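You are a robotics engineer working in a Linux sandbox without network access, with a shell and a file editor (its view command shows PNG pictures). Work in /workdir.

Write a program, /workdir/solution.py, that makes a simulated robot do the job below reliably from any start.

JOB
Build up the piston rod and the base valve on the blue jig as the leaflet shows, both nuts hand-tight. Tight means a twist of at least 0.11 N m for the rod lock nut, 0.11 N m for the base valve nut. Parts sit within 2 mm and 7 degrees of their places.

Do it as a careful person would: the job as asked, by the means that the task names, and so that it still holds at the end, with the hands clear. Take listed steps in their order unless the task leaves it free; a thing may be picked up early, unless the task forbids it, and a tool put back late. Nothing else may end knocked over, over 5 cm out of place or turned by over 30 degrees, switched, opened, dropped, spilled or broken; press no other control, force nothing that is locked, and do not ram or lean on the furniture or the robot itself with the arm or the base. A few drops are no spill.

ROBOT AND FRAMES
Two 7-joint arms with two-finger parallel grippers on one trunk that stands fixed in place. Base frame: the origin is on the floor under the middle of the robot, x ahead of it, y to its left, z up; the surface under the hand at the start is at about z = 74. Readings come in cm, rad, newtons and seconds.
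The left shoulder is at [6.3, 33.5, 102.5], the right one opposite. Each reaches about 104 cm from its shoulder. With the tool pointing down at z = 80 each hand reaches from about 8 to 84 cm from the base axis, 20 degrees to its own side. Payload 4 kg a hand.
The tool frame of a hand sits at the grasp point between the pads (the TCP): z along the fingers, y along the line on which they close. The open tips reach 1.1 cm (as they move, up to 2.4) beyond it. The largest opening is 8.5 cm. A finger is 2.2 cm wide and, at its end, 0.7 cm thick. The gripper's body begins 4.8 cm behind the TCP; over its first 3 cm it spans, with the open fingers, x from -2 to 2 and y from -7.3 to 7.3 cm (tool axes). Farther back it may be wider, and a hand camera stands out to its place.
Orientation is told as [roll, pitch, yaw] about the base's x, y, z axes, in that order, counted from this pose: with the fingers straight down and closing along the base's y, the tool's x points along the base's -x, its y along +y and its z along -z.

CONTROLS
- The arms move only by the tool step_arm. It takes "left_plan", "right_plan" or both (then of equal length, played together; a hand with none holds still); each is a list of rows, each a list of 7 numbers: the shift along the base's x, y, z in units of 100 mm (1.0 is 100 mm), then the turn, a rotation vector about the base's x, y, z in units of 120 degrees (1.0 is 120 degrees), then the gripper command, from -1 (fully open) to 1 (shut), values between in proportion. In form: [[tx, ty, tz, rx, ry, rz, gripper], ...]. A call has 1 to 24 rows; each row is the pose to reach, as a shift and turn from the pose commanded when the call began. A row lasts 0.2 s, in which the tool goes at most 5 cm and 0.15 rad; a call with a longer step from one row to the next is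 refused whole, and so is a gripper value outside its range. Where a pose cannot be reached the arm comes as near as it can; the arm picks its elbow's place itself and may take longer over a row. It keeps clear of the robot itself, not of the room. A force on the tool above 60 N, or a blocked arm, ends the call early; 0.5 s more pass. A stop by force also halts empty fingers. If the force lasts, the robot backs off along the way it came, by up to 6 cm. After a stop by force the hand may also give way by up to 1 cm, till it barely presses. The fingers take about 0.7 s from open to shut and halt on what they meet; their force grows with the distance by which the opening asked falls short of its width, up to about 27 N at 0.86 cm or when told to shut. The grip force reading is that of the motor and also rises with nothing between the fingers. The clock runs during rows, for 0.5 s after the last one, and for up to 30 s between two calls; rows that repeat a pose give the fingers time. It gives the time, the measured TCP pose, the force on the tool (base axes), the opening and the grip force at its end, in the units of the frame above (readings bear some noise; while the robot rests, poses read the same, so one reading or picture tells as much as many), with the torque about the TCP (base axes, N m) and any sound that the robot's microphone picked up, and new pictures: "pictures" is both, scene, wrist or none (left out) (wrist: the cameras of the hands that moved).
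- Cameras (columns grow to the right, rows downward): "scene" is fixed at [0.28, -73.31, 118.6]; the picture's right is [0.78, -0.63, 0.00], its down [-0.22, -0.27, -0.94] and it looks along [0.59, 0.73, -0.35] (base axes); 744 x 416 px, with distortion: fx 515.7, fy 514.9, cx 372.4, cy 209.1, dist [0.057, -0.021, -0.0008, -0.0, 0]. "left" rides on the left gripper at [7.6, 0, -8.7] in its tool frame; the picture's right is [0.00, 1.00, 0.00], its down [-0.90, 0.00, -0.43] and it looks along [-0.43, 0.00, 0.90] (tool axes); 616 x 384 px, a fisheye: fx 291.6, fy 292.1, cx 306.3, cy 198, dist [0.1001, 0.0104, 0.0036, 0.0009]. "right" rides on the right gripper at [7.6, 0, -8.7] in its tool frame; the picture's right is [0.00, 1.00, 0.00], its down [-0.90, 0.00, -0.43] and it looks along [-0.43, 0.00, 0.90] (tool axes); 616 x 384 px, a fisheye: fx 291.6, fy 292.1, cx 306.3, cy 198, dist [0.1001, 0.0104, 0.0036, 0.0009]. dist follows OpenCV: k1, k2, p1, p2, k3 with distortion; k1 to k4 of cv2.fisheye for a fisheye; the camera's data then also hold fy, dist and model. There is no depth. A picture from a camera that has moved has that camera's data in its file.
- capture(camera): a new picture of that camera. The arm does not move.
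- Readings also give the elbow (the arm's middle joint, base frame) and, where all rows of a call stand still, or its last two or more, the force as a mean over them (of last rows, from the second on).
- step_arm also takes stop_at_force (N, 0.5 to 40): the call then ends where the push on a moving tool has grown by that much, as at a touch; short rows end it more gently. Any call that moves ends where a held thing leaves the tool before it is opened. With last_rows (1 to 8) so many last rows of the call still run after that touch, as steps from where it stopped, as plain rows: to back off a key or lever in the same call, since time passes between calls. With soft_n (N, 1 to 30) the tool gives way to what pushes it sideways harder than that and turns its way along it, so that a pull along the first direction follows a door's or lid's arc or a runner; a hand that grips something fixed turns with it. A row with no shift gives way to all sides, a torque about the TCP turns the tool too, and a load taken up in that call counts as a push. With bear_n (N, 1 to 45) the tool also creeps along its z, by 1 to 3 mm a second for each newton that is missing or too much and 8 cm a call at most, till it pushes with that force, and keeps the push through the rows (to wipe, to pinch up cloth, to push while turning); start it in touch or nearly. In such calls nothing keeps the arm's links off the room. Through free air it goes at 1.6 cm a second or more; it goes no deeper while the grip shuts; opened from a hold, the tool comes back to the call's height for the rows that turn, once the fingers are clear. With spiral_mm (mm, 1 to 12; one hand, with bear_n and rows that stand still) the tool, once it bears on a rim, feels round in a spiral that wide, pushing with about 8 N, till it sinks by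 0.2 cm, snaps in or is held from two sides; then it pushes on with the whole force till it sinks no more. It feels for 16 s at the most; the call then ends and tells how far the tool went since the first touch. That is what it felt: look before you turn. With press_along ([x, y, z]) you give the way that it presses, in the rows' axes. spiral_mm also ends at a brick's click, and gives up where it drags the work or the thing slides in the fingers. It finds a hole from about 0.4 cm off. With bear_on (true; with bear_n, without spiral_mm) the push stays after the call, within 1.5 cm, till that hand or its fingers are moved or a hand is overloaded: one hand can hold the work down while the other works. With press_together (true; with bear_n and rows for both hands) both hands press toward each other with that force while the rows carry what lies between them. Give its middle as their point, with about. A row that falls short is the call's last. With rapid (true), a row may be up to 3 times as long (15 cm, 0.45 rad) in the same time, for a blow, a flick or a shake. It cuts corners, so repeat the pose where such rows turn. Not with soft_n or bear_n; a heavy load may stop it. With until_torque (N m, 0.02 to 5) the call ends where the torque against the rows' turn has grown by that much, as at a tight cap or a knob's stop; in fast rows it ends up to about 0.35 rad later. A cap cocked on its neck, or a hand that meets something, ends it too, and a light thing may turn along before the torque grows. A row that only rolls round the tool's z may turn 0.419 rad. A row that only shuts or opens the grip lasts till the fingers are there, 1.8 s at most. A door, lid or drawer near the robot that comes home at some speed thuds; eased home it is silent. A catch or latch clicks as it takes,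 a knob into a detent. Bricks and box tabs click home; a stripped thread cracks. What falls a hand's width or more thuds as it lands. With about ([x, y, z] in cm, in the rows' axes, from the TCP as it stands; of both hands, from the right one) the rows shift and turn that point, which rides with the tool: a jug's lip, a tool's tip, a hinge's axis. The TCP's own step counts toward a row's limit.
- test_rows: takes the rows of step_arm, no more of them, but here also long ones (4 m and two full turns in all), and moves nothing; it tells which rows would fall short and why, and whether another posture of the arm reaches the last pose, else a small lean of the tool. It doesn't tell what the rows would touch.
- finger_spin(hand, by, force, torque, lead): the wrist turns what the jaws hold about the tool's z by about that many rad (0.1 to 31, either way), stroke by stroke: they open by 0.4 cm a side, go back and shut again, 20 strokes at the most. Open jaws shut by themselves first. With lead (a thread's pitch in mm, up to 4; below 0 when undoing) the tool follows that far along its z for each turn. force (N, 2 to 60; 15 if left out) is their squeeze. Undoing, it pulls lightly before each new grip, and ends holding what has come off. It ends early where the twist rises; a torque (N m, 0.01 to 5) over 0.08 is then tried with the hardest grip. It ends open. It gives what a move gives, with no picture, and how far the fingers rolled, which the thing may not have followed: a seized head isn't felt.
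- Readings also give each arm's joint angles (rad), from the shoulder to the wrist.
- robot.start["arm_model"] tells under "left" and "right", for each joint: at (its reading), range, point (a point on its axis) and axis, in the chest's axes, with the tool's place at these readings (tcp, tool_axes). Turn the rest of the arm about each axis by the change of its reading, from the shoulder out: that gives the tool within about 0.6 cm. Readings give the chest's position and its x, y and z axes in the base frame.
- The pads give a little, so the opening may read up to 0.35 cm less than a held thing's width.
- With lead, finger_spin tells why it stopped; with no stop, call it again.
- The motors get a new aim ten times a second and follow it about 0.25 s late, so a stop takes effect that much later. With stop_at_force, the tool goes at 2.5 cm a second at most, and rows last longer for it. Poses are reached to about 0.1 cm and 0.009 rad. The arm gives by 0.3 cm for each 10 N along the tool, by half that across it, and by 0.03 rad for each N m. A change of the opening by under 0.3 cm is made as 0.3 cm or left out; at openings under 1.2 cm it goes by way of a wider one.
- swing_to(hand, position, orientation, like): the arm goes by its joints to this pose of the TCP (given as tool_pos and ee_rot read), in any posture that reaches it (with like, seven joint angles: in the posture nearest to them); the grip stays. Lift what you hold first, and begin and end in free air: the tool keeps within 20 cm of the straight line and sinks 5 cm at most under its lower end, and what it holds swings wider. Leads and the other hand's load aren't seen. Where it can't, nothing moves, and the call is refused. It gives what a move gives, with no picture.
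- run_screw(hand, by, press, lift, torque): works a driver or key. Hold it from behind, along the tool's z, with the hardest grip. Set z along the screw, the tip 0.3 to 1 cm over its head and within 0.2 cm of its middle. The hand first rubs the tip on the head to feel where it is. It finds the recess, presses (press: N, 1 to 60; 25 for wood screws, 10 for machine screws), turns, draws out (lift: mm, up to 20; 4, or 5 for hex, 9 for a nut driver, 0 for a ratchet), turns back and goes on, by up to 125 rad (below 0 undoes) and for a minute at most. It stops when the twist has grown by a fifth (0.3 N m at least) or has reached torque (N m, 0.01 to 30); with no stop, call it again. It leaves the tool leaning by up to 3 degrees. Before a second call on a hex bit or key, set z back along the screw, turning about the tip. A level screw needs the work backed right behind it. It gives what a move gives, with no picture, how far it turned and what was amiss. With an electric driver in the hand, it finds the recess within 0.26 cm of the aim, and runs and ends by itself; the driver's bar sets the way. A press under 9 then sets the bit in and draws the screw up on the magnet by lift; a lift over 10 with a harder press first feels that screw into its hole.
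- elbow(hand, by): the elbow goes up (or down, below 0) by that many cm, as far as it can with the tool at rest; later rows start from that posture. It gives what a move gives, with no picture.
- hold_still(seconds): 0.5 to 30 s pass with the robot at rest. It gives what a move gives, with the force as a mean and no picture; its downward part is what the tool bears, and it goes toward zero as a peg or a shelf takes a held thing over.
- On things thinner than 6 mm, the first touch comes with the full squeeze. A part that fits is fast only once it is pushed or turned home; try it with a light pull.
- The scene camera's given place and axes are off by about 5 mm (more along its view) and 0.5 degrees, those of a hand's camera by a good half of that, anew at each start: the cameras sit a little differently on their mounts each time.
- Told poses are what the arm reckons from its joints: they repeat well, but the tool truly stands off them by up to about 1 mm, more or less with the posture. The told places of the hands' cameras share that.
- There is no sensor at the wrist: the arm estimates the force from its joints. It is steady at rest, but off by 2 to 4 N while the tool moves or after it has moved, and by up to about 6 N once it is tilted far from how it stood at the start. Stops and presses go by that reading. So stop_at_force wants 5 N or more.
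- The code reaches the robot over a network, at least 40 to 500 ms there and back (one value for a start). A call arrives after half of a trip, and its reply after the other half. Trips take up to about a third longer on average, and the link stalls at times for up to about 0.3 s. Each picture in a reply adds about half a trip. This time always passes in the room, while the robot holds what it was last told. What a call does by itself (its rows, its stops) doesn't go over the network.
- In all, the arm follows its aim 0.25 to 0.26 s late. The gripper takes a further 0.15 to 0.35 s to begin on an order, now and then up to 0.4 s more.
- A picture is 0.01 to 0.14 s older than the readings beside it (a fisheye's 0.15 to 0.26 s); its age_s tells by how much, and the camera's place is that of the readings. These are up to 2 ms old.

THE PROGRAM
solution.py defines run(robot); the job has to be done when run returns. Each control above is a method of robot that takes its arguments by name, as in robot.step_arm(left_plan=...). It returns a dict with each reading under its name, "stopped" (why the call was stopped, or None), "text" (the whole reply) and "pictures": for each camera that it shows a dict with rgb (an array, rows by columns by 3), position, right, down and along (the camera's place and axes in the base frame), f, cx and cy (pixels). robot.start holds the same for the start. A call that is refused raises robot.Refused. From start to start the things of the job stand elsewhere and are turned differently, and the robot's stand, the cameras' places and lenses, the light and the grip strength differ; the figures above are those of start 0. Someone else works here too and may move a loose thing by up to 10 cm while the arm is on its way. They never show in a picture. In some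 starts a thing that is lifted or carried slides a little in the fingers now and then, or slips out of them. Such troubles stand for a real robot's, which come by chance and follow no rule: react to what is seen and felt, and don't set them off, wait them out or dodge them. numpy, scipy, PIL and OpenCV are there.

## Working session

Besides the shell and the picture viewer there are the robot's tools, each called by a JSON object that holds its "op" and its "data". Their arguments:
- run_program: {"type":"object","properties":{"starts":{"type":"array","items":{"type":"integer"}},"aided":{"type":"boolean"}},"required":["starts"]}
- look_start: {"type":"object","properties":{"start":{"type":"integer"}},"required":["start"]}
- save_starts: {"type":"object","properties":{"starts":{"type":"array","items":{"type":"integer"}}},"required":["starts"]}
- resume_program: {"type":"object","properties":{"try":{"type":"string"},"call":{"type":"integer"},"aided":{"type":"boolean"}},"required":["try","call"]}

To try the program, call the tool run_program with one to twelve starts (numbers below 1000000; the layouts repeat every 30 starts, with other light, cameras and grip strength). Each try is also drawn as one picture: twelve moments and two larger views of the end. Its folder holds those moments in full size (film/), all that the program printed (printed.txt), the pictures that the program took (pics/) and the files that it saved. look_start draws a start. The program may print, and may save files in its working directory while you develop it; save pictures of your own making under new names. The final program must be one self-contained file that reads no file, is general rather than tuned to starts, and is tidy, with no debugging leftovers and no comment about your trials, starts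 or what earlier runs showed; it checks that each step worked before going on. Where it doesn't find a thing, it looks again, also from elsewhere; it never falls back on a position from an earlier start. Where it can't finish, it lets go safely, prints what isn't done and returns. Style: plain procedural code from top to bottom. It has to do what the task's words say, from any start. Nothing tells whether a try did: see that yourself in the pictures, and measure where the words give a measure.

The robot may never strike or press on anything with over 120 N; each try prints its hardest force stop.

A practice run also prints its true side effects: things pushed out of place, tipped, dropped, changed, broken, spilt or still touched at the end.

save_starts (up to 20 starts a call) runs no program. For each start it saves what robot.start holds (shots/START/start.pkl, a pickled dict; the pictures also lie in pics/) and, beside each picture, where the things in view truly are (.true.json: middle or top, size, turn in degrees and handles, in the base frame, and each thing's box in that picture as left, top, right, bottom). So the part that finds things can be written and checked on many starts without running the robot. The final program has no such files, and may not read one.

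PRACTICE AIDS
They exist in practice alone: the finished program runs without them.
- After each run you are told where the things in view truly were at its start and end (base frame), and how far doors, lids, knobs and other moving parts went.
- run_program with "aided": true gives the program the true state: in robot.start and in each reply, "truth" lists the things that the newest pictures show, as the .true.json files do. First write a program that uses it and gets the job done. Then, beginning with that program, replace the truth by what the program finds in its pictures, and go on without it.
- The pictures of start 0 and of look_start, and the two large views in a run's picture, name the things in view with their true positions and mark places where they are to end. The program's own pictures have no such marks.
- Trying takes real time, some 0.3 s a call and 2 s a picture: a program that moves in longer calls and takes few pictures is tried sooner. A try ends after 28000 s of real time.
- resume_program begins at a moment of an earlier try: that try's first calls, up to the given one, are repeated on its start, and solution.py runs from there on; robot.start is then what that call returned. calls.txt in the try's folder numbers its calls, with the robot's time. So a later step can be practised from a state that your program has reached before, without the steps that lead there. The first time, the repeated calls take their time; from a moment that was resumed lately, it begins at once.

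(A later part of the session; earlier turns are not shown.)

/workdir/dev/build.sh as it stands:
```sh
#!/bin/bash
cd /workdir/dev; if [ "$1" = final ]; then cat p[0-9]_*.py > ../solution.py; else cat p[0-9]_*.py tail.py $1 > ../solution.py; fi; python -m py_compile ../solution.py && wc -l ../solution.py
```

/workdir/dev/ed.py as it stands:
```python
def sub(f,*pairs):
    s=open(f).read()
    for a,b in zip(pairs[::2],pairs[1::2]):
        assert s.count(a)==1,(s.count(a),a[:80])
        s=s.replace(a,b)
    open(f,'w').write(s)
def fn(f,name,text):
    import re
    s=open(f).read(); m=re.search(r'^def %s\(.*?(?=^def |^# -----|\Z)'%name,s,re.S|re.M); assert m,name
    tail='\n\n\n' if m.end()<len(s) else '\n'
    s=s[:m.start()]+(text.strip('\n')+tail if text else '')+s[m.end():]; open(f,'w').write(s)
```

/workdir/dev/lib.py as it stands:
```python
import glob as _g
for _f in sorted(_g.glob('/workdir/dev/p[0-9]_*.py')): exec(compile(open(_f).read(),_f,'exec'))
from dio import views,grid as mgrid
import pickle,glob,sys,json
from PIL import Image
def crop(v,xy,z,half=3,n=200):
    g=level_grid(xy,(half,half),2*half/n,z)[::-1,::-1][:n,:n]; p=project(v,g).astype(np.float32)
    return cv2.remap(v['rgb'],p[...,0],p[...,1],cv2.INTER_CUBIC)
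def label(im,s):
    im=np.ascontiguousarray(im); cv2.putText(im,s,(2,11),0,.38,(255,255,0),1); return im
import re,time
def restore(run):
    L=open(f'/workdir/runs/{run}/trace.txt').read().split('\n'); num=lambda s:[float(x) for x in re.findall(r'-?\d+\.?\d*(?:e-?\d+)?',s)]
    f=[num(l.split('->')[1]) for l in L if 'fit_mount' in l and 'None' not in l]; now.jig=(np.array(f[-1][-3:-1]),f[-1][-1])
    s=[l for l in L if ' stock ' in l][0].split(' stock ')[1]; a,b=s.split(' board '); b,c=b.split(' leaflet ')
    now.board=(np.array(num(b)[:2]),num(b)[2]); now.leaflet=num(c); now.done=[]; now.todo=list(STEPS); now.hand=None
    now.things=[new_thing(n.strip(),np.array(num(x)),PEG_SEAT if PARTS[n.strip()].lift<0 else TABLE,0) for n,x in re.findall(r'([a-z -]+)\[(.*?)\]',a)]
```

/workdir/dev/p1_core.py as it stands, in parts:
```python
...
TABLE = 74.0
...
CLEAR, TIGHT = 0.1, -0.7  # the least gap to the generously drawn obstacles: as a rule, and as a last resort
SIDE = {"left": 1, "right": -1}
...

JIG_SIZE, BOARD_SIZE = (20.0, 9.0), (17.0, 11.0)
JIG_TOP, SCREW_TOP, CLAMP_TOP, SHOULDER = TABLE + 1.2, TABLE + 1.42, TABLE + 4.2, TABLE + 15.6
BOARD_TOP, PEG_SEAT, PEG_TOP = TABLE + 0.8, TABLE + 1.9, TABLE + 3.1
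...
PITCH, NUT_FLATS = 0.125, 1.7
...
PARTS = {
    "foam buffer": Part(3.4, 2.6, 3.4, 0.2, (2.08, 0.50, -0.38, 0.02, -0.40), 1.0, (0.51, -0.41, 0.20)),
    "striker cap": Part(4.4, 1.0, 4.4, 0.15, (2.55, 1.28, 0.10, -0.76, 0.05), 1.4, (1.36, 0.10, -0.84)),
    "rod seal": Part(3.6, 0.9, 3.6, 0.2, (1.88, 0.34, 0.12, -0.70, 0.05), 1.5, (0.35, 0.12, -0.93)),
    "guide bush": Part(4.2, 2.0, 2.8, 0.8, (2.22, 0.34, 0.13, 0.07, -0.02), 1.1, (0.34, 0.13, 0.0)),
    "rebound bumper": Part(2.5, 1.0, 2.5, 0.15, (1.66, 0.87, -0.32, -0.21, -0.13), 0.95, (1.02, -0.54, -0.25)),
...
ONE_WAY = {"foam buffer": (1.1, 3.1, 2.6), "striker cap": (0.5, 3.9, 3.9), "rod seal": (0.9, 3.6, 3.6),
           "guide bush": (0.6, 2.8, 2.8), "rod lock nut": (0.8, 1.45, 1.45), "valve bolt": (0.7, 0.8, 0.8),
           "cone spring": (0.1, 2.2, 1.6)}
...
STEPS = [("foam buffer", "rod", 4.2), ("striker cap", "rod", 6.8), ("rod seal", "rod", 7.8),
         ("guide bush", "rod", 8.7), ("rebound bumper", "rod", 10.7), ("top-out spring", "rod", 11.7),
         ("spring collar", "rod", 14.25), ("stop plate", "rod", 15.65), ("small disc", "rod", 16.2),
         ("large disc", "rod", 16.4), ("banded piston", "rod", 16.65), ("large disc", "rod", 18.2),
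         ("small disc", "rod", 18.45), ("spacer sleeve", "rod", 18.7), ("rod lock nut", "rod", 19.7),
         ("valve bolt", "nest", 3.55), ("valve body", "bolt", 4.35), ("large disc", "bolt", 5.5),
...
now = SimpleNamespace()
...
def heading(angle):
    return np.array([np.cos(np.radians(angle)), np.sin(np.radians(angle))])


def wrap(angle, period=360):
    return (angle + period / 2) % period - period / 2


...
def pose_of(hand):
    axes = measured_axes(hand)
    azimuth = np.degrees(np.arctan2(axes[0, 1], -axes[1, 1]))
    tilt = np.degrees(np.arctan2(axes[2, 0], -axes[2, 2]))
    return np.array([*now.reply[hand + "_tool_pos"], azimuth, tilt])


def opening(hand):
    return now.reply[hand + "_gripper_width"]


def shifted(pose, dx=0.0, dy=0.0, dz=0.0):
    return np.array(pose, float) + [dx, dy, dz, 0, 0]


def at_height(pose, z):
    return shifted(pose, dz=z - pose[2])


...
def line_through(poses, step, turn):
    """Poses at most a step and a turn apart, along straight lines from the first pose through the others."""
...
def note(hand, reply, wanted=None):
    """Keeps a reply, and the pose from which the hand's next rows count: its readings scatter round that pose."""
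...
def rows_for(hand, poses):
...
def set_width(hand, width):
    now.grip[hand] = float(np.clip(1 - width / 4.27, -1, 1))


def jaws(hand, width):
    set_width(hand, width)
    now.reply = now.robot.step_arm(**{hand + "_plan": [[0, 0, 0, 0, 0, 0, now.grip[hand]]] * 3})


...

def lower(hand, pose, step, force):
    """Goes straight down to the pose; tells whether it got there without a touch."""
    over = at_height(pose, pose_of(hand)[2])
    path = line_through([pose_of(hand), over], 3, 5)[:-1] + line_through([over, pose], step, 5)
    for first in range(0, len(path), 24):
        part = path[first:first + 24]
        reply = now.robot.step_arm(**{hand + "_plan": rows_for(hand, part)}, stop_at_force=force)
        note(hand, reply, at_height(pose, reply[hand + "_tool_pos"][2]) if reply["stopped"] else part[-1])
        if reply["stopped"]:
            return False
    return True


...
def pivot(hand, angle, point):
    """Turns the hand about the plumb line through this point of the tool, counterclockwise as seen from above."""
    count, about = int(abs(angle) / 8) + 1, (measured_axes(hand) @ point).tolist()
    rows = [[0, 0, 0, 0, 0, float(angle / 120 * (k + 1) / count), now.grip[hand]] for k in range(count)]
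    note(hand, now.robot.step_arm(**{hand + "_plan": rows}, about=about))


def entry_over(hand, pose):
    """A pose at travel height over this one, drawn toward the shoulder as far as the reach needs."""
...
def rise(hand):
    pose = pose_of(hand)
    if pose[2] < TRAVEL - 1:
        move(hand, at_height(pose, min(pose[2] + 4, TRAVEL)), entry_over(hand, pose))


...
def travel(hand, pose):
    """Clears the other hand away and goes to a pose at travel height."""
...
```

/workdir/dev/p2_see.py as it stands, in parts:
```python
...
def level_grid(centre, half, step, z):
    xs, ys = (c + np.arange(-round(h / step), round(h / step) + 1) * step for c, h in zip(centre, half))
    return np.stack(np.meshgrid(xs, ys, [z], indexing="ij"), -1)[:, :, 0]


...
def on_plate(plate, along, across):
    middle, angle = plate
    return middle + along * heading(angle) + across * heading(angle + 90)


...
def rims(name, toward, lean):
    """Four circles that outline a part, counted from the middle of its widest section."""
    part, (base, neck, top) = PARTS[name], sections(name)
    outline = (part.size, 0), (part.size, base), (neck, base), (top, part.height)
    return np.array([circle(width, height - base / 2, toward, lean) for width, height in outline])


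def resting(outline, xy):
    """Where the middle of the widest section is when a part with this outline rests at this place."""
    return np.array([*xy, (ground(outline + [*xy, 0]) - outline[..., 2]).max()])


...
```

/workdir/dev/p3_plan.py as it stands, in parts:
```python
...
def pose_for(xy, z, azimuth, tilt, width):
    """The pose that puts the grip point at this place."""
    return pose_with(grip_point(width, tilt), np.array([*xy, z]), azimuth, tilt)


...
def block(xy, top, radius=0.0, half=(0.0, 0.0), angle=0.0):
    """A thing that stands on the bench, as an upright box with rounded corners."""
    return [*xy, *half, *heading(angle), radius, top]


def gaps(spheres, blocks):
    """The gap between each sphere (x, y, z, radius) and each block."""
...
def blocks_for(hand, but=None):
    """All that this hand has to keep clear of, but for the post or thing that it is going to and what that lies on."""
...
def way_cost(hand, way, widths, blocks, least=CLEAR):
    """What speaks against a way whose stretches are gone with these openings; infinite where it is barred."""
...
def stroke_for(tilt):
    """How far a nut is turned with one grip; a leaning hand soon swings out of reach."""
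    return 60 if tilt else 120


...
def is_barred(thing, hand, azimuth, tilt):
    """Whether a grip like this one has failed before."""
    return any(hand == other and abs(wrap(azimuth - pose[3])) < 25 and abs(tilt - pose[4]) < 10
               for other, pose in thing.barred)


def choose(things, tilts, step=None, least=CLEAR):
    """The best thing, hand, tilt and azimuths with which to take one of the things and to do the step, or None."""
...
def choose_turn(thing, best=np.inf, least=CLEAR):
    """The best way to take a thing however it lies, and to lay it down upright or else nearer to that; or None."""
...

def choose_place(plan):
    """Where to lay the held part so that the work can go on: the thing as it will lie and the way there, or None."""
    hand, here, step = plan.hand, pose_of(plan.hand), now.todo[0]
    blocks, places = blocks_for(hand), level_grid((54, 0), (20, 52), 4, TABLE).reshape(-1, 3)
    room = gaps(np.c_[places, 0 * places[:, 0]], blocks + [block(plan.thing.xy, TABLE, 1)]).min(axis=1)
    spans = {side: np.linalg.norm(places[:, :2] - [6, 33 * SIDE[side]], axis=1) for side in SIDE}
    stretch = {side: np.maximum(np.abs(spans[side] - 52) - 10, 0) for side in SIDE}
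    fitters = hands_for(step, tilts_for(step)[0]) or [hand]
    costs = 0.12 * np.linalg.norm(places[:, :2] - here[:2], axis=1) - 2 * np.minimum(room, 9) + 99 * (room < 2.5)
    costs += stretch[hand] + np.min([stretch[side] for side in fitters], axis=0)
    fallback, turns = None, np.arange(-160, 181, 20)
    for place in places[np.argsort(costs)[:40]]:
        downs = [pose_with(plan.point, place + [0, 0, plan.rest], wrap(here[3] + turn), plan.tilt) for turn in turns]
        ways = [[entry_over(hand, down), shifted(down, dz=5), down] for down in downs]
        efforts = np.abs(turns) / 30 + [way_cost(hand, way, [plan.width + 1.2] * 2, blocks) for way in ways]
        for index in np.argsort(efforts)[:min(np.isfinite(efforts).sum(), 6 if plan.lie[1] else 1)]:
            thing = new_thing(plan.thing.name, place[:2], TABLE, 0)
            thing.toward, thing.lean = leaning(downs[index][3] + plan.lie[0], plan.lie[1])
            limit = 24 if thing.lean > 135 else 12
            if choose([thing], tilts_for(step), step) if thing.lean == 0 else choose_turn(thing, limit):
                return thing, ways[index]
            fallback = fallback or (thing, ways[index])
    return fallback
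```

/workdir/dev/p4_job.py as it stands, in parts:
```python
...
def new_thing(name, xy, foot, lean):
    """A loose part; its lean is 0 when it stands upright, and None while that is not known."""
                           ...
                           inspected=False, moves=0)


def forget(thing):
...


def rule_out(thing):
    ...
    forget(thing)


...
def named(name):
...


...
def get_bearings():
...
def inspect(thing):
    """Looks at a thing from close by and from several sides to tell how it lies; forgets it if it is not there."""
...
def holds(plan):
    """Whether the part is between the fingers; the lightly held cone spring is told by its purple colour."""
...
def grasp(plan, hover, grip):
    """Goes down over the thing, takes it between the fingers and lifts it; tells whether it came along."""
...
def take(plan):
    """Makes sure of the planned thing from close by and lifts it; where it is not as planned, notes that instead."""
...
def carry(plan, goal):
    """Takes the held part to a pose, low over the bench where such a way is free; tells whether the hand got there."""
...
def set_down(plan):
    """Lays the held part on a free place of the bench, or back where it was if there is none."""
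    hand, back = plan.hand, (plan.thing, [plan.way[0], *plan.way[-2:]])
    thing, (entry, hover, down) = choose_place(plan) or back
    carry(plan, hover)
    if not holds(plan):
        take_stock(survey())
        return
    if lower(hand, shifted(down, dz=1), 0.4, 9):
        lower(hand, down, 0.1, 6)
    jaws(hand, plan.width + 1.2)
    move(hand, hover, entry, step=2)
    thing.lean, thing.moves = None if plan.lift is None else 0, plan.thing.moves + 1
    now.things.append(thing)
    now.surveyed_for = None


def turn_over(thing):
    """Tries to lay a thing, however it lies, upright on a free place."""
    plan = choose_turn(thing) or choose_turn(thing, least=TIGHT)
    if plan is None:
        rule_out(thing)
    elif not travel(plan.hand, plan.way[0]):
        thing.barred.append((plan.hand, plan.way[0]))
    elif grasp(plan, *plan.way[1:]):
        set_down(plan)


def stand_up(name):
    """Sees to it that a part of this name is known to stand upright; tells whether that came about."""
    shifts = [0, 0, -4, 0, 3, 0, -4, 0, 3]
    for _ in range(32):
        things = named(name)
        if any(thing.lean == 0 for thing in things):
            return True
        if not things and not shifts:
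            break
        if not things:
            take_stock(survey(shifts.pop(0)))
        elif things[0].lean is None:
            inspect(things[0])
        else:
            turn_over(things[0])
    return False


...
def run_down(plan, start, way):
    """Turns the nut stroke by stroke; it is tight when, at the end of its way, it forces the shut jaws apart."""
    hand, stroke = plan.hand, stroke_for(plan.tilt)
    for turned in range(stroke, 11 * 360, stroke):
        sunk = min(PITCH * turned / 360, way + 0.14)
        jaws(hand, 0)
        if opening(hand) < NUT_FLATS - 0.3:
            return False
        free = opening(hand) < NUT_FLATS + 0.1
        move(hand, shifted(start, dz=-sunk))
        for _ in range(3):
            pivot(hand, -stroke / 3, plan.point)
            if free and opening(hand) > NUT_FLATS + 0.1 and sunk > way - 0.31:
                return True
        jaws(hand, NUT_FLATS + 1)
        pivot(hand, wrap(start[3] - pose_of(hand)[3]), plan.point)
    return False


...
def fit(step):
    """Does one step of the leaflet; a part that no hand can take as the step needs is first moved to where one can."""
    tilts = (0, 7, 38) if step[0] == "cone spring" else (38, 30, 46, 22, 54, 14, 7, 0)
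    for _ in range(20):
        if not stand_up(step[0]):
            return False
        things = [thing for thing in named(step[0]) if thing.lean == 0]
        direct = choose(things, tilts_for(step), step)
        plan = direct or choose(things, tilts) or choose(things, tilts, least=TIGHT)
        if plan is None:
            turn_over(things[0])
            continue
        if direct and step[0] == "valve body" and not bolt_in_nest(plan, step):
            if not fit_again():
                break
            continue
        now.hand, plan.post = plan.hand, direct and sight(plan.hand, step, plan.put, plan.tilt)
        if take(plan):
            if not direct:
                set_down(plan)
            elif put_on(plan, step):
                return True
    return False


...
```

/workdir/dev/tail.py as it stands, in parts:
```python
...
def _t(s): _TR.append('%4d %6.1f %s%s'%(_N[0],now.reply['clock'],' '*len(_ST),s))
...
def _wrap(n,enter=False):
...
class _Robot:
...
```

```bash
cd /workdir/dev; mkdir -p bak7; cp p?_*.py bak7/; cat > /tmp/ed1.py <<'E'
import sys; sys.path.insert(0,'/workdir/dev')
from ed import *
fn('p1_core.py','move','''
def follow(hand, path, **options):
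    """Goes through the poses, one a row; tells whether the last one was reached without a stop."""
    for first in range(0, len(path), 24):
        part = path[first:first + 24]
        try:
            reply = now.robot.step_arm(**{hand + "_plan": rows_for(hand, part)}, **options)
        except now.robot.Refused:
            return False
        note(hand, reply, at_height(part[-1], reply[hand + "_tool_pos"][2]) if reply["stopped"] else part[-1])
        miss = pose_of(hand) - part[-1]
        if reply["stopped"] or np.abs(miss[:3]).max() > 0.5 or np.abs(wrap(miss[3:])).max() > 2.5:
            return False
    return True


def move(hand, *targets, step=4.5, width=None, hold=0):
    """Goes through the poses in straight lines; tells whether the last one was reached."""
    if width is not None:
        set_width(hand, width)
    path = line_through([pose_of(hand), *targets], step, 7.5)
    return follow(hand, path + path[-1:] * hold)
''')
fn('p1_core.py','lower','''
def lower(hand, pose, step, force):
    """Goes straight down to the pose; tells whether it got there without a touch."""
    over = at_height(pose, pose_of(hand)[2])
    path = line_through([pose_of(hand), over], 3, 5)[:-1] + line_through([over, pose], step, 5)
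    return follow(hand, path, stop_at_force=force)
''')
sub('p4_job.py','''    hand, stroke = plan.hand, stroke_for(plan.tilt)
''','''    hand, stroke, on_flats = plan.hand, stroke_for(plan.tilt), False
''','''        free = opening(hand) < NUT_FLATS + 0.1
''','','''            pivot(hand, -stroke / 3, plan.point)
            if free and opening''','''            on_flats = on_flats or opening(hand) < NUT_FLATS + 0.1
            pivot(hand, -stroke / 3, plan.point)
            if on_flats and opening''',
'''    hand, back = plan.hand, (plan.thing, [plan.way[0], *plan.way[-2:]])
    thing, (entry, hover, down) = choose_place(plan) or back
    carry(plan, hover)
''','''    hand, back, shunned = plan.hand, (plan.thing, [plan.way[0], *plan.way[-2:]]), [block(plan.thing.xy, TABLE, 1)]
    for _ in range(3):
        thing, (entry, hover, down) = choose_place(plan, shunned) or back
        if carry(plan, hover) or not holds(plan):
            break
        shunned.append(block(thing.xy, TABLE, 8))
''')
sub('p3_plan.py','def choose_place(plan):','def choose_place(plan, shunned):','blocks + [block(plan.thing.xy, TABLE, 1)])','blocks + shunned)')
s=open('p3_plan.py').read()
s=s.replace('''def choose_place(plan, shunned):''','''def choose_drag(thing):
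    """The hand and the way by which shut fingertips, set on top of a thing, draw it toward free room; or None."""
    outline = rims(thing.name, thing.toward, thing.lean).reshape(-1, 3)
    outline += resting(outline, thing.xy)
    top, pulls = outline[outline[:, 2] > outline[:, 2].max() - 0.2].mean(axis=0), 3.5 * heading(np.arange(0, 360, 15)).T
    best, choice = np.inf, None
    for hand in SIDE:
        blocks = blocks_for(hand, thing)
        room = sum(gaps([[*thing.xy + share * pull, TABLE, 0] for pull in pulls], blocks).min(axis=1)
                   for share in (0.3, 0.6, 1))
        pull = pulls[np.argmax(room - 0.3 * np.linalg.norm(thing.xy + pulls - WORK_AREA[0], axis=1))]
        for azimuth, tilt in product(range(-180, 180, 15), (0, 38)):
            touch = pose_for(top[:2], top[2], azimuth, tilt, 0)
            way = [entry_over(hand, touch), shifted(touch, dz=4), touch, shifted(touch, *pull)]
            cost = np.inf if is_barred(thing, hand, azimuth, tilt) else way_cost(hand, way, (0, 0, 0), blocks)
            if cost + 0.1 * tilt < best:
                best, choice = cost + 0.1 * tilt, (hand, way)
    return choice


def choose_place(plan, shunned):''').replace('level_grid((54, 0), (20, 52), 4, TABLE)','level_grid(*WORK_AREA, 4, TABLE)')
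open('p3_plan.py','w').write(s)
sub('p1_core.py','''JIG_SIZE, BOARD_SIZE =''','''WORK_AREA = (54, 0), (20, 52)  # the middle and half the size of that part of the bench where things may be laid down
JIG_SIZE, BOARD_SIZE =''')
fn('p4_job.py','turn_over','''
def drag_clear(thing):
    """Draws a thing that cannot be gripped where it lies a little way over the bench with the shut fingertips."""
    choice = choose_drag(thing) if thing.foot != PEG_SEAT else None
    if choice is None:
        rule_out(thing)
        return
    hand, (entry, hover, touch, end) = choice
    if travel(hand, entry) and move(hand, hover, width=0, hold=4) and lower(hand, shifted(touch, dz=0.6), 0.4, 9):
        lower(hand, shifted(touch, dz=-0.5), 0.05, 5)
        pressed = pose_of(hand)
        follow(hand, line_through([pressed, at_height(end, pressed[2])], 0.25, 5), bear_n=7, press_along=[0, 0, -1])
    move(hand, at_height(pose_of(hand), hover[2]), entry, step=2)
    thing.lean = None
    thing.barred.append((hand, touch))


def last_resort(thing):
    """The gap allowed for a grip in a tight place; after a failure there, drawing the thing clear is tried instead."""
    return CLEAR if len(thing.barred) % 2 else TIGHT


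def turn_over(thing):
    """Tries to lay a thing, however it lies, upright on a free place."""
    plan = choose_turn(thing) or choose_turn(thing, least=last_resort(thing))
    if plan is None:
        drag_clear(thing)
    elif not travel(plan.hand, plan.way[0]):
        thing.barred.append((plan.hand, plan.way[0]))
    elif grasp(plan, *plan.way[1:]):
        set_down(plan)
''')
sub('p4_job.py','choose(things, tilts, least=TIGHT)','choose(things, tilts, least=last_resort(things[0]))')
E
python /tmp/ed1.py; cat x9.py; cat x8.py | head -60; cat e46.py
```

```text
_P=0.33; _DROPS={}
_rng=[None]
_carry0=carry
def _drop_note(plan,kind):
    _DROPS[len(now.done)]=_DROPS.get(len(now.done),0)+1; _t(f'DROP {plan.thing.name} {kind} {pose_of(plan.hand)}')
def carry(plan,goal):
    if _rng[0] is None: _rng[0]=np.random.default_rng(int(now.robot.start['pictures']['scene']['rgb'][::7,::7].sum()))
    rng=_rng[0]; h=plan.hand
    if _ST[-1]=='put_on' and len(now.done) not in _DROPS and rng.random()<_P*(1.5 if plan.thing.name in ONE_WAY else .8):
        way=way_between(h,pose_of(h),goal,plan.width,PARTS[plan.thing.name].size/2)
        if way is not None:
            path=line_through([pose_of(h),*way],3,7.5); k=int(rng.integers(len(path)))
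            move(h,*path[:k+1],step=3.1)
            p=pose_of(h); q=p+[0,0,1,0,rng.uniform(-60,15)]
            if np.isfinite(way_cost(h,[p,q],[plan.width+2],blocks_for(h))): move(h,q)
            if holds(plan):
                move(h,shifted(pose_of(h),*rng.uniform(-1.5,1.5,2)),step=1,width=plan.width+2); _drop_note(plan,'carry'); move(h,shifted(pose_of(h),dz=3)); jaws(h,0)
            return False
    return _carry0(plan,goal)
def _over(n):
    f=globals()[n]
    def g(plan,step):
        rng=_rng[0]; h=plan.hand
        if len(now.done) not in _DROPS and rng.random()<(.25 if n=='screw_on' else .05):
            p=pose_of(h); move(h,shifted(p,*rng.normal(0,.05 if n=='screw_on' else .5,2))); jaws(h,plan.width+2); _drop_note(plan,'over'); move(h,shifted(p,dz=4)); jaws(h,0); move(h,shifted(p,dz=4)); 
            if n=='thread_on': jaws(h,0); return False
            jaws(h,3); move(h,shifted(p,dz=1.5)); jaws(h,0)
        return f(plan,step)
    globals()[n]=g
_over('thread_on'); _over('screw_on')
def run(robot):
    try: exp(_Robot(robot))
    except Exception: print(_tb.format_exc()[-900:])
    finally:
        _pk.dump(_LOG,open('views.pkl','wb')); open('trace.txt','w').write('\n'.join(_TR)+'\n')
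_TN={'small disc':'small valve disc','large disc':'large valve disc'}
def exp(robot):
    now.robot, now.hand, now.aim = robot, None, {}
    for hand in SIDE: note(hand, robot.start)
    now.grip, now.mounts = {hand: -1.0 for hand in SIDE}, {hand: np.zeros(6) for hand in SIDE}
    now.todo, now.things, now.not_there, now.sighted = list(STEPS), [], [], {}
    now.done, now.jig, now.leaflet, now.board, now.first_map = [], None, None, None, None
    get_bearings()
    rng=np.random.default_rng(int(abs(robot.start['left_tool_pos'][0]*100+robot.start['pictures']['scene']['rgb'][::7,::7].sum())))
    names=list(PARTS); weights=np.array([3 if n in ONE_WAY else 2 if 'disc' in n else 1 for n in names],float)
    for name in rng.choice(names,_COUNT,replace=False,p=weights/weights.sum()):
        name=str(name); step=next(s for s in STEPS if s[0]==name); now.todo=[step]+[s for s in STEPS if s is not step]; now.surveyed_for=step
        got=False
        for _ in range(4):
            things=[t for t in now.things if t.name==name and t.lean==0]
            plan=things and choose(things,(0,7) if name=='cone spring' else (38,30,46,22,54))
            if not plan: break
            if take(plan): got=True; break
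        if not got: print(name,'NOT TAKEN'); continue
        h=plan.hand; blocks=blocks_for(h); kind=rng.choice(['bench','board','jig'],p=[.3,.6,.1] if PARTS[name].lift<0 else [.7,.1,.2]); pose=None
        for k in range(400):
            xy=rng.uniform((40,-45),(80,45)) if kind=='bench' or k>200 else on_plate(now.board,*rng.uniform((-8,-5),(8,5))) if kind=='board' else on_plate(now.jig,*rng.uniform((-11,-7),(11,7)))
            z=TABLE+rng.choice([5.5,7,12,20],p=[.4,.3,.2,.1]); p=pose_for(xy,z,rng.uniform(-100,100),rng.uniform(-44,60),plan.width)
            if np.isfinite(way_cost(h,[entry_over(h,p),p],[plan.width+2],blocks)) and all(np.linalg.norm(t.xy-xy)>3 for t in now.things if t.foot==TABLE): pose=p; break
        travel(h,entry_over(h,pose)); move(h,pose); held=holds(plan); jaws(h,plan.width+2); rise(h)
        _t(f'DROP {name} {kind} {pose} held {held}'); n0=len(_LOG); c0=now.reply['clock']
        count=sum(s[0]==name for s in STEPS); take_stock(survey()); turns=0; shifts=[0,-4]; res='LOOP'
        for _ in range(12):
            things=[t for t in now.things if t.name==name]; odd=[t for t in things if t.lean!=0]
            if len(things)==count and not odd: res='ok'; break
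            if not odd:
                if not shifts: res='LOST'; break
                take_stock(survey(shifts.pop(0)))
            elif odd[0].lean is None: inspect(odd[0])
            else:
                turns+=1
                if not turn_over(odd[0]): res='NOTURN'; break
        tr=[[t for t in (v['truth'] or []) if t['name']==_TN.get(name,name) and t['centre'][2]!=76.0] for v in _LOG[n0:]]; tr=[t[0] for t in tr if t]
        f=lambda t:f"{t['centre']} t{t.get('tilt')}"
        line=f"{name} {kind} z{z-74:.0f}: {f(tr[0]) if tr else '?'} -> {res} turns {turns} {f(tr[-1]) if tr and turns else ''}"; _t('RESULT '+line); _OUT.append(line)
        for t in now.things:
            if t.lean is None and t.name!=name: inspect(t)
    print(sum(' ok ' in l for l in _OUT),'of',len(_OUT))
_OUT=[]; _COUNT=7
# planner stress test: parts at awkward places
from e45 import *
def g(seed):
    rng=np.random.default_rng(seed); k=rng.choice(sorted(R)); restore(R[k]); i=rng.choice([i for i,s in enumerate(STEPS) if PARTS[s[0]].lift>0])
    for step in STEPS[:i]: forget(named(step[0])[0]); now.done.append(now.todo.pop(0))
    step=STEPS[i]; th=named(step[0])[0]; r=PARTS[step[0]].size/2; kind=rng.choice(['jig','board','leaf'],p=[.5,.2,.3])
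    while True:
        xy=rng.uniform([30,-55],[95,55]); f,lo,hi=now.leaflet
        d=dict(jig=beyond(xy,now.jig,JIG_SIZE)-r,board=beyond(xy,now.board,BOARD_SIZE)-r,leaf=max(f-xy[0],lo-xy[1],xy[1]-hi)-r)
        if min(d.values())>.05 and d[kind]<1.5 and np.hypot(xy[0]-6,abs(xy[1])-33)<90 and all(np.linalg.norm(xy-t.xy)>5 for t in now.things if t is not th): break
    th.xy=xy; res='direct'
    if not choose([th],tilts_for(step),step):
        res='move'; plan=choose([th],(0, 7, 38) if step[0] == "cone spring" else (38, 30, 46, 22, 54, 14, 7, 0))
        if plan is None: plan=choose([th],(0, 7, 38) if step[0] == "cone spring" else (38, 30, 46, 22, 54, 14, 7, 0),least=TIGHT); res='tight'
        if plan is None: plan=choose_turn(th) or choose_turn(th,least=TIGHT); res='turn' if plan else 'NONE'
        if plan:
            forget(th); lib.pose_of=lambda h:plan.way[-2]; r=choose_place(plan)
            if r is None or not choose([r[0]],tilts_for(step),step): res+=' NOPLACE'
    return kind,res,f'{seed} L{k} {step[0]} {kind} d{d[kind]:.1f} rel jig {(xy-now.jig[0]).round(1)} leaf {xy[0]-f:.1f},{xy[1]-lo:.1f},{xy[1]-hi:.1f} {res}'
if __name__=='__main__':
    from collections import Counter
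    with Pool(2) as p: O=p.map(g,range(int(sys.argv[1]),int(sys.argv[2])),1)
    print(Counter(o[:2] for o in O)); [print(o[2]) for o in O if o[1] not in('direct','move')]
```

```bash
cd /workdir/dev; cat > x13.py <<'E'

# experiment: parts put hard against jig / board / leaflet, then recovered
for _n in ('drag_clear',): _wrap(_n,True)
for _n in ('choose_drag',): _wrap(_n)
_follow=follow
def follow(hand,path,**o):
    r=_follow(hand,path,**o)
    if 'bear_n' in o: _t(f'bear {r} from {path[0]} want {path[-1]} at {pose_of(hand)} F {now.reply[hand+"_ft_force"]} {now.reply["stopped"]}')
    return r
def run(robot):
    try: exp(_Robot(robot))
    except Exception: print(_tb.format_exc()[-900:])
    finally:
        _pk.dump(_LOG,open('views.pkl','wb')); open('trace.txt','w').write('\n'.join(_TR)+'\n')
def _edge(rng,kind):
    if kind=='leaf':
        f,lo,hi=now.leaflet; return np.array([f,rng.uniform(lo+2,hi-2)]),np.array([-1.,0])
    plate,size=(now.jig,JIG_SIZE) if kind=='jig' else (now.board,BOARD_SIZE); s=rng.choice([-1,1]); u=rng.uniform(-.4,.4)
    if rng.random()<.7: return on_plate(plate,u*size[0],s*size[1]/2),s*heading(plate[1]+90)
    return on_plate(plate,s*size[0]/2,u*size[1]),s*heading(plate[1])
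def exp(robot):
    global choose_drag
    now.robot, now.hand, now.aim = robot, None, {}
    for hand in SIDE: note(hand, robot.start)
    now.grip, now.mounts = {hand: -1.0 for hand in SIDE}, {hand: np.zeros(6) for hand in SIDE}
    now.todo, now.done, now.things, now.not_there, now.bare_pegs = list(STEPS), [], [], [], []
    now.jig, now.leaflet, now.board, now.first_map, now.sighted = None, None, None, None, {}
    get_bearings()
    rng=np.random.default_rng(int(abs(robot.start['left_tool_pos'][0]*100+robot.start['pictures']['scene']['rgb'][::7,::7].sum())))
    names=list(PARTS); weights=np.array([4 if 'bolt' in n else 2 if n in ONE_WAY or 'disc' in n else 1 for n in names],float)
    for name in rng.choice(names,_COUNT,replace=False,p=weights/weights.sum()):
        name=str(name); step=next(s for s in STEPS if s[0]==name); now.todo=[step]+[s for s in STEPS if s is not step]; now.surveyed_for=step
        got=False; others=None
        for _ in range(4):
            things=[t for t in now.things if t.name==name and t.lean==0]
            plan=things and choose(things,(0,7) if name=='cone spring' else (38,30,46,22,54))
            if not plan: break
            if take(plan): got=True; break
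        if not got: print(name,'NOT TAKEN'); continue
        h=plan.hand; blocks=blocks_for(h); part=PARTS[name]; side=rng.random()<.55 and part.lift>0
        for k in range(2000):
            kind=rng.choice(['jig','board','leaf'],p=[.55,.15,.3]); e,n=_edge(rng,kind); xy=e+n*(part.size/2+rng.uniform(1.5,2.5))
            p=pose_for(xy,TABLE+(3 if side else max(part.lift,0)+.3),rng.uniform(-180,180),plan.tilt-(70 if plan.tilt>20 else -60)*side,plan.width)
            if np.isfinite(way_cost(h,[entry_over(h,p),shifted(p,dz=5),p],[plan.width+1.2]*2,blocks)) and all(np.linalg.norm(t.xy-xy)>4 for t in now.things if t.foot==TABLE): break
        if not carry(plan,shifted(p,dz=5)): _t('carry failed')
        lower(h,p,.3,8); jaws(h,plan.width+1.2); move(h,shifted(p,dz=5)); rise(h)
        others=list(now.things); th=new_thing(name,xy,TABLE,None); now.things.append(th); _t(f'DROP {name} {kind} {p}'); inspect(th)
        line=f'{name} {kind}'
        if any(t is th for t in now.things) and th.lean is not None:
            out=rims(name,th.toward,th.lean).reshape(-1,3); out=out+resting(out,th.xy); gap=((out[:,:2]-e)@n).min(); real=choose_drag; x0=th.xy.copy()
            if 0.1<gap<5:
                def choose_drag(thing):
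                    c=real(thing)
                    return c and (c[0],c[1][:3]+[shifted(c[1][2],*-n*gap)])
                drag_clear(th); choose_drag=real; inspect(th)
                line+=f' pull {gap:.1f} went {(x0-th.xy)@n:.1f}'
            if th.lean is not None:
                out=rims(name,th.toward,th.lean).reshape(-1,3); out=out+resting(out,th.xy); line+=f' gap {((out[:,:2]-e)@n).min():.1f} lean {th.lean:.0f}:'
            th.barred=[]
        _t('RECOVER '+line); k0=len(_TR); hidden=[t for t in others if t.name==name]
        for t in hidden: t.name='rod seal'
        now.todo=[step]+[s for s in STEPS if s[0]!=name]
        if hidden: now.bare_pegs+=[t.xy for t in hidden]
        res='FAIL'; tilts=(0, 7, 38) if step[0] == "cone spring" else (38, 30, 46, 22, 54, 14, 7, 0)
        for _ in range(7):
            if not stand_up(name): break
            things=[t for t in named(name) if t.lean==0]
            if np.isfinite(0) and min(gaps([[*things[0].xy,TABLE,0]],blocks_for('left',things[0]))[0])>4 and things[0].moves: res='ok'; break
            plan=choose(things,tilts) or choose(things,tilts,least=last_resort(things[0]))
            if plan is None: turn_over(things[0])
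            elif take(plan): set_down(plan); res='ok'; break
        for t in hidden: t.name=name
        seq=''.join('D' if '>drag_clear' in l else 'g' if 'grasp  -> False' in l else 'G' if 'grasp  -> True' in l else 's' if '>survey' in l else '' for l in _TR[k0:])
        _t(f'RESULT {line} {seq} {res}'); print(line,seq,res)
_COUNT=6
E
sed -i 's/shifts = \[0, 0, -4, 0, 3, 0, -4, 0, 3\]/shifts = [0, 0, -4, 0, 3, 0, -4, 0, 3]/' p4_job.py; ./build.sh x13.py; cat > /tmp/t.py <<'E'
import sys; sys.path.insert(0,'/workdir/dev')
from lib import *
np.set_printoptions(precision=2,suppress=True,linewidth=200)
restore('046_start450')
for name,xy,to,lean in (('valve bolt',(66.73,1.06),-120,96),('large disc',(66,0),0,0),('guide bush',(75.5,-5),0,0),('cone spring',(54.2,0),30,104),('rod lock nut',(76.7,-10),0,0)):
    th=named(name)[0]; th.xy=np.array(xy); th.foot=TABLE; th.toward=to; th.lean=lean; t=time.time(); c=choose_drag(th); print(name,c and (c[0],c[1][2],c[1][3][:2]-c[1][2][:2]),round(time.time()-t,1)); forget(th)
E
python /tmp/t.py
```

```text
1679 ../solution.py
valve bolt ('left', array([ 66.68,   0.98,  78.28, -90.  ,   0.  ]), array([3.5, 0. ])) 0.3
large disc ('left', array([66.  , -0.  , 76.57,  0.  ,  0.  ]), array([3.5, 0. ])) 0.3
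guide bush ('right', array([75.06, -5.44, 78.58, 45.  , 38.  ]), array([-3.03,  1.75])) 0.2
cone spring ('left', array([ 54.42,   0.13,  78.46, -90.  ,   0.  ]), array([-2.47, -2.47])) 0.3
rod lock nut None 0.2
```

```bash
cd /workdir/dev; cat > /tmp/ed1.py <<'E'
import sys; sys.path.insert(0,'/workdir/dev')
from ed import *
sub('p3_plan.py','''            cost = np.inf if is_barred(thing, hand, azimuth, tilt) else way_cost(hand, way, (0, 0, 0), blocks)
            if cost + 0.1 * tilt < best:
                best, choice = cost + 0.1 * tilt, (hand, way)
''','''            cost = 0.1 * tilt + way_cost(hand, way, (0, 0, 0), blocks, TIGHT)
            if cost < best and not is_barred(thing, hand, azimuth, tilt):
                best, choice = cost, (hand, way)
''')
E
python /tmp/ed1.py; python /tmp/t.py; ./build.sh x13.py
```

```text
valve bolt ('left', array([ 66.68,   0.98,  78.28, -90.  ,   0.  ]), array([3.5, 0. ])) 0.3
large disc ('left', array([66.  , -0.  , 76.57,  0.  ,  0.  ]), array([3.5, 0. ])) 0.4
guide bush ('right', array([75.06, -5.44, 78.58, 45.  , 38.  ]), array([-3.03,  1.75])) 0.2
cone spring ('left', array([ 54.42,   0.13,  78.46, -90.  ,   0.  ]), array([-2.47, -2.47])) 0.3
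rod lock nut ('left', array([ 76.26,  -9.56,  77.78, -45.  ,  38.  ]), array([-2.47, -2.47])) 0.2
1679 ../solution.py
```

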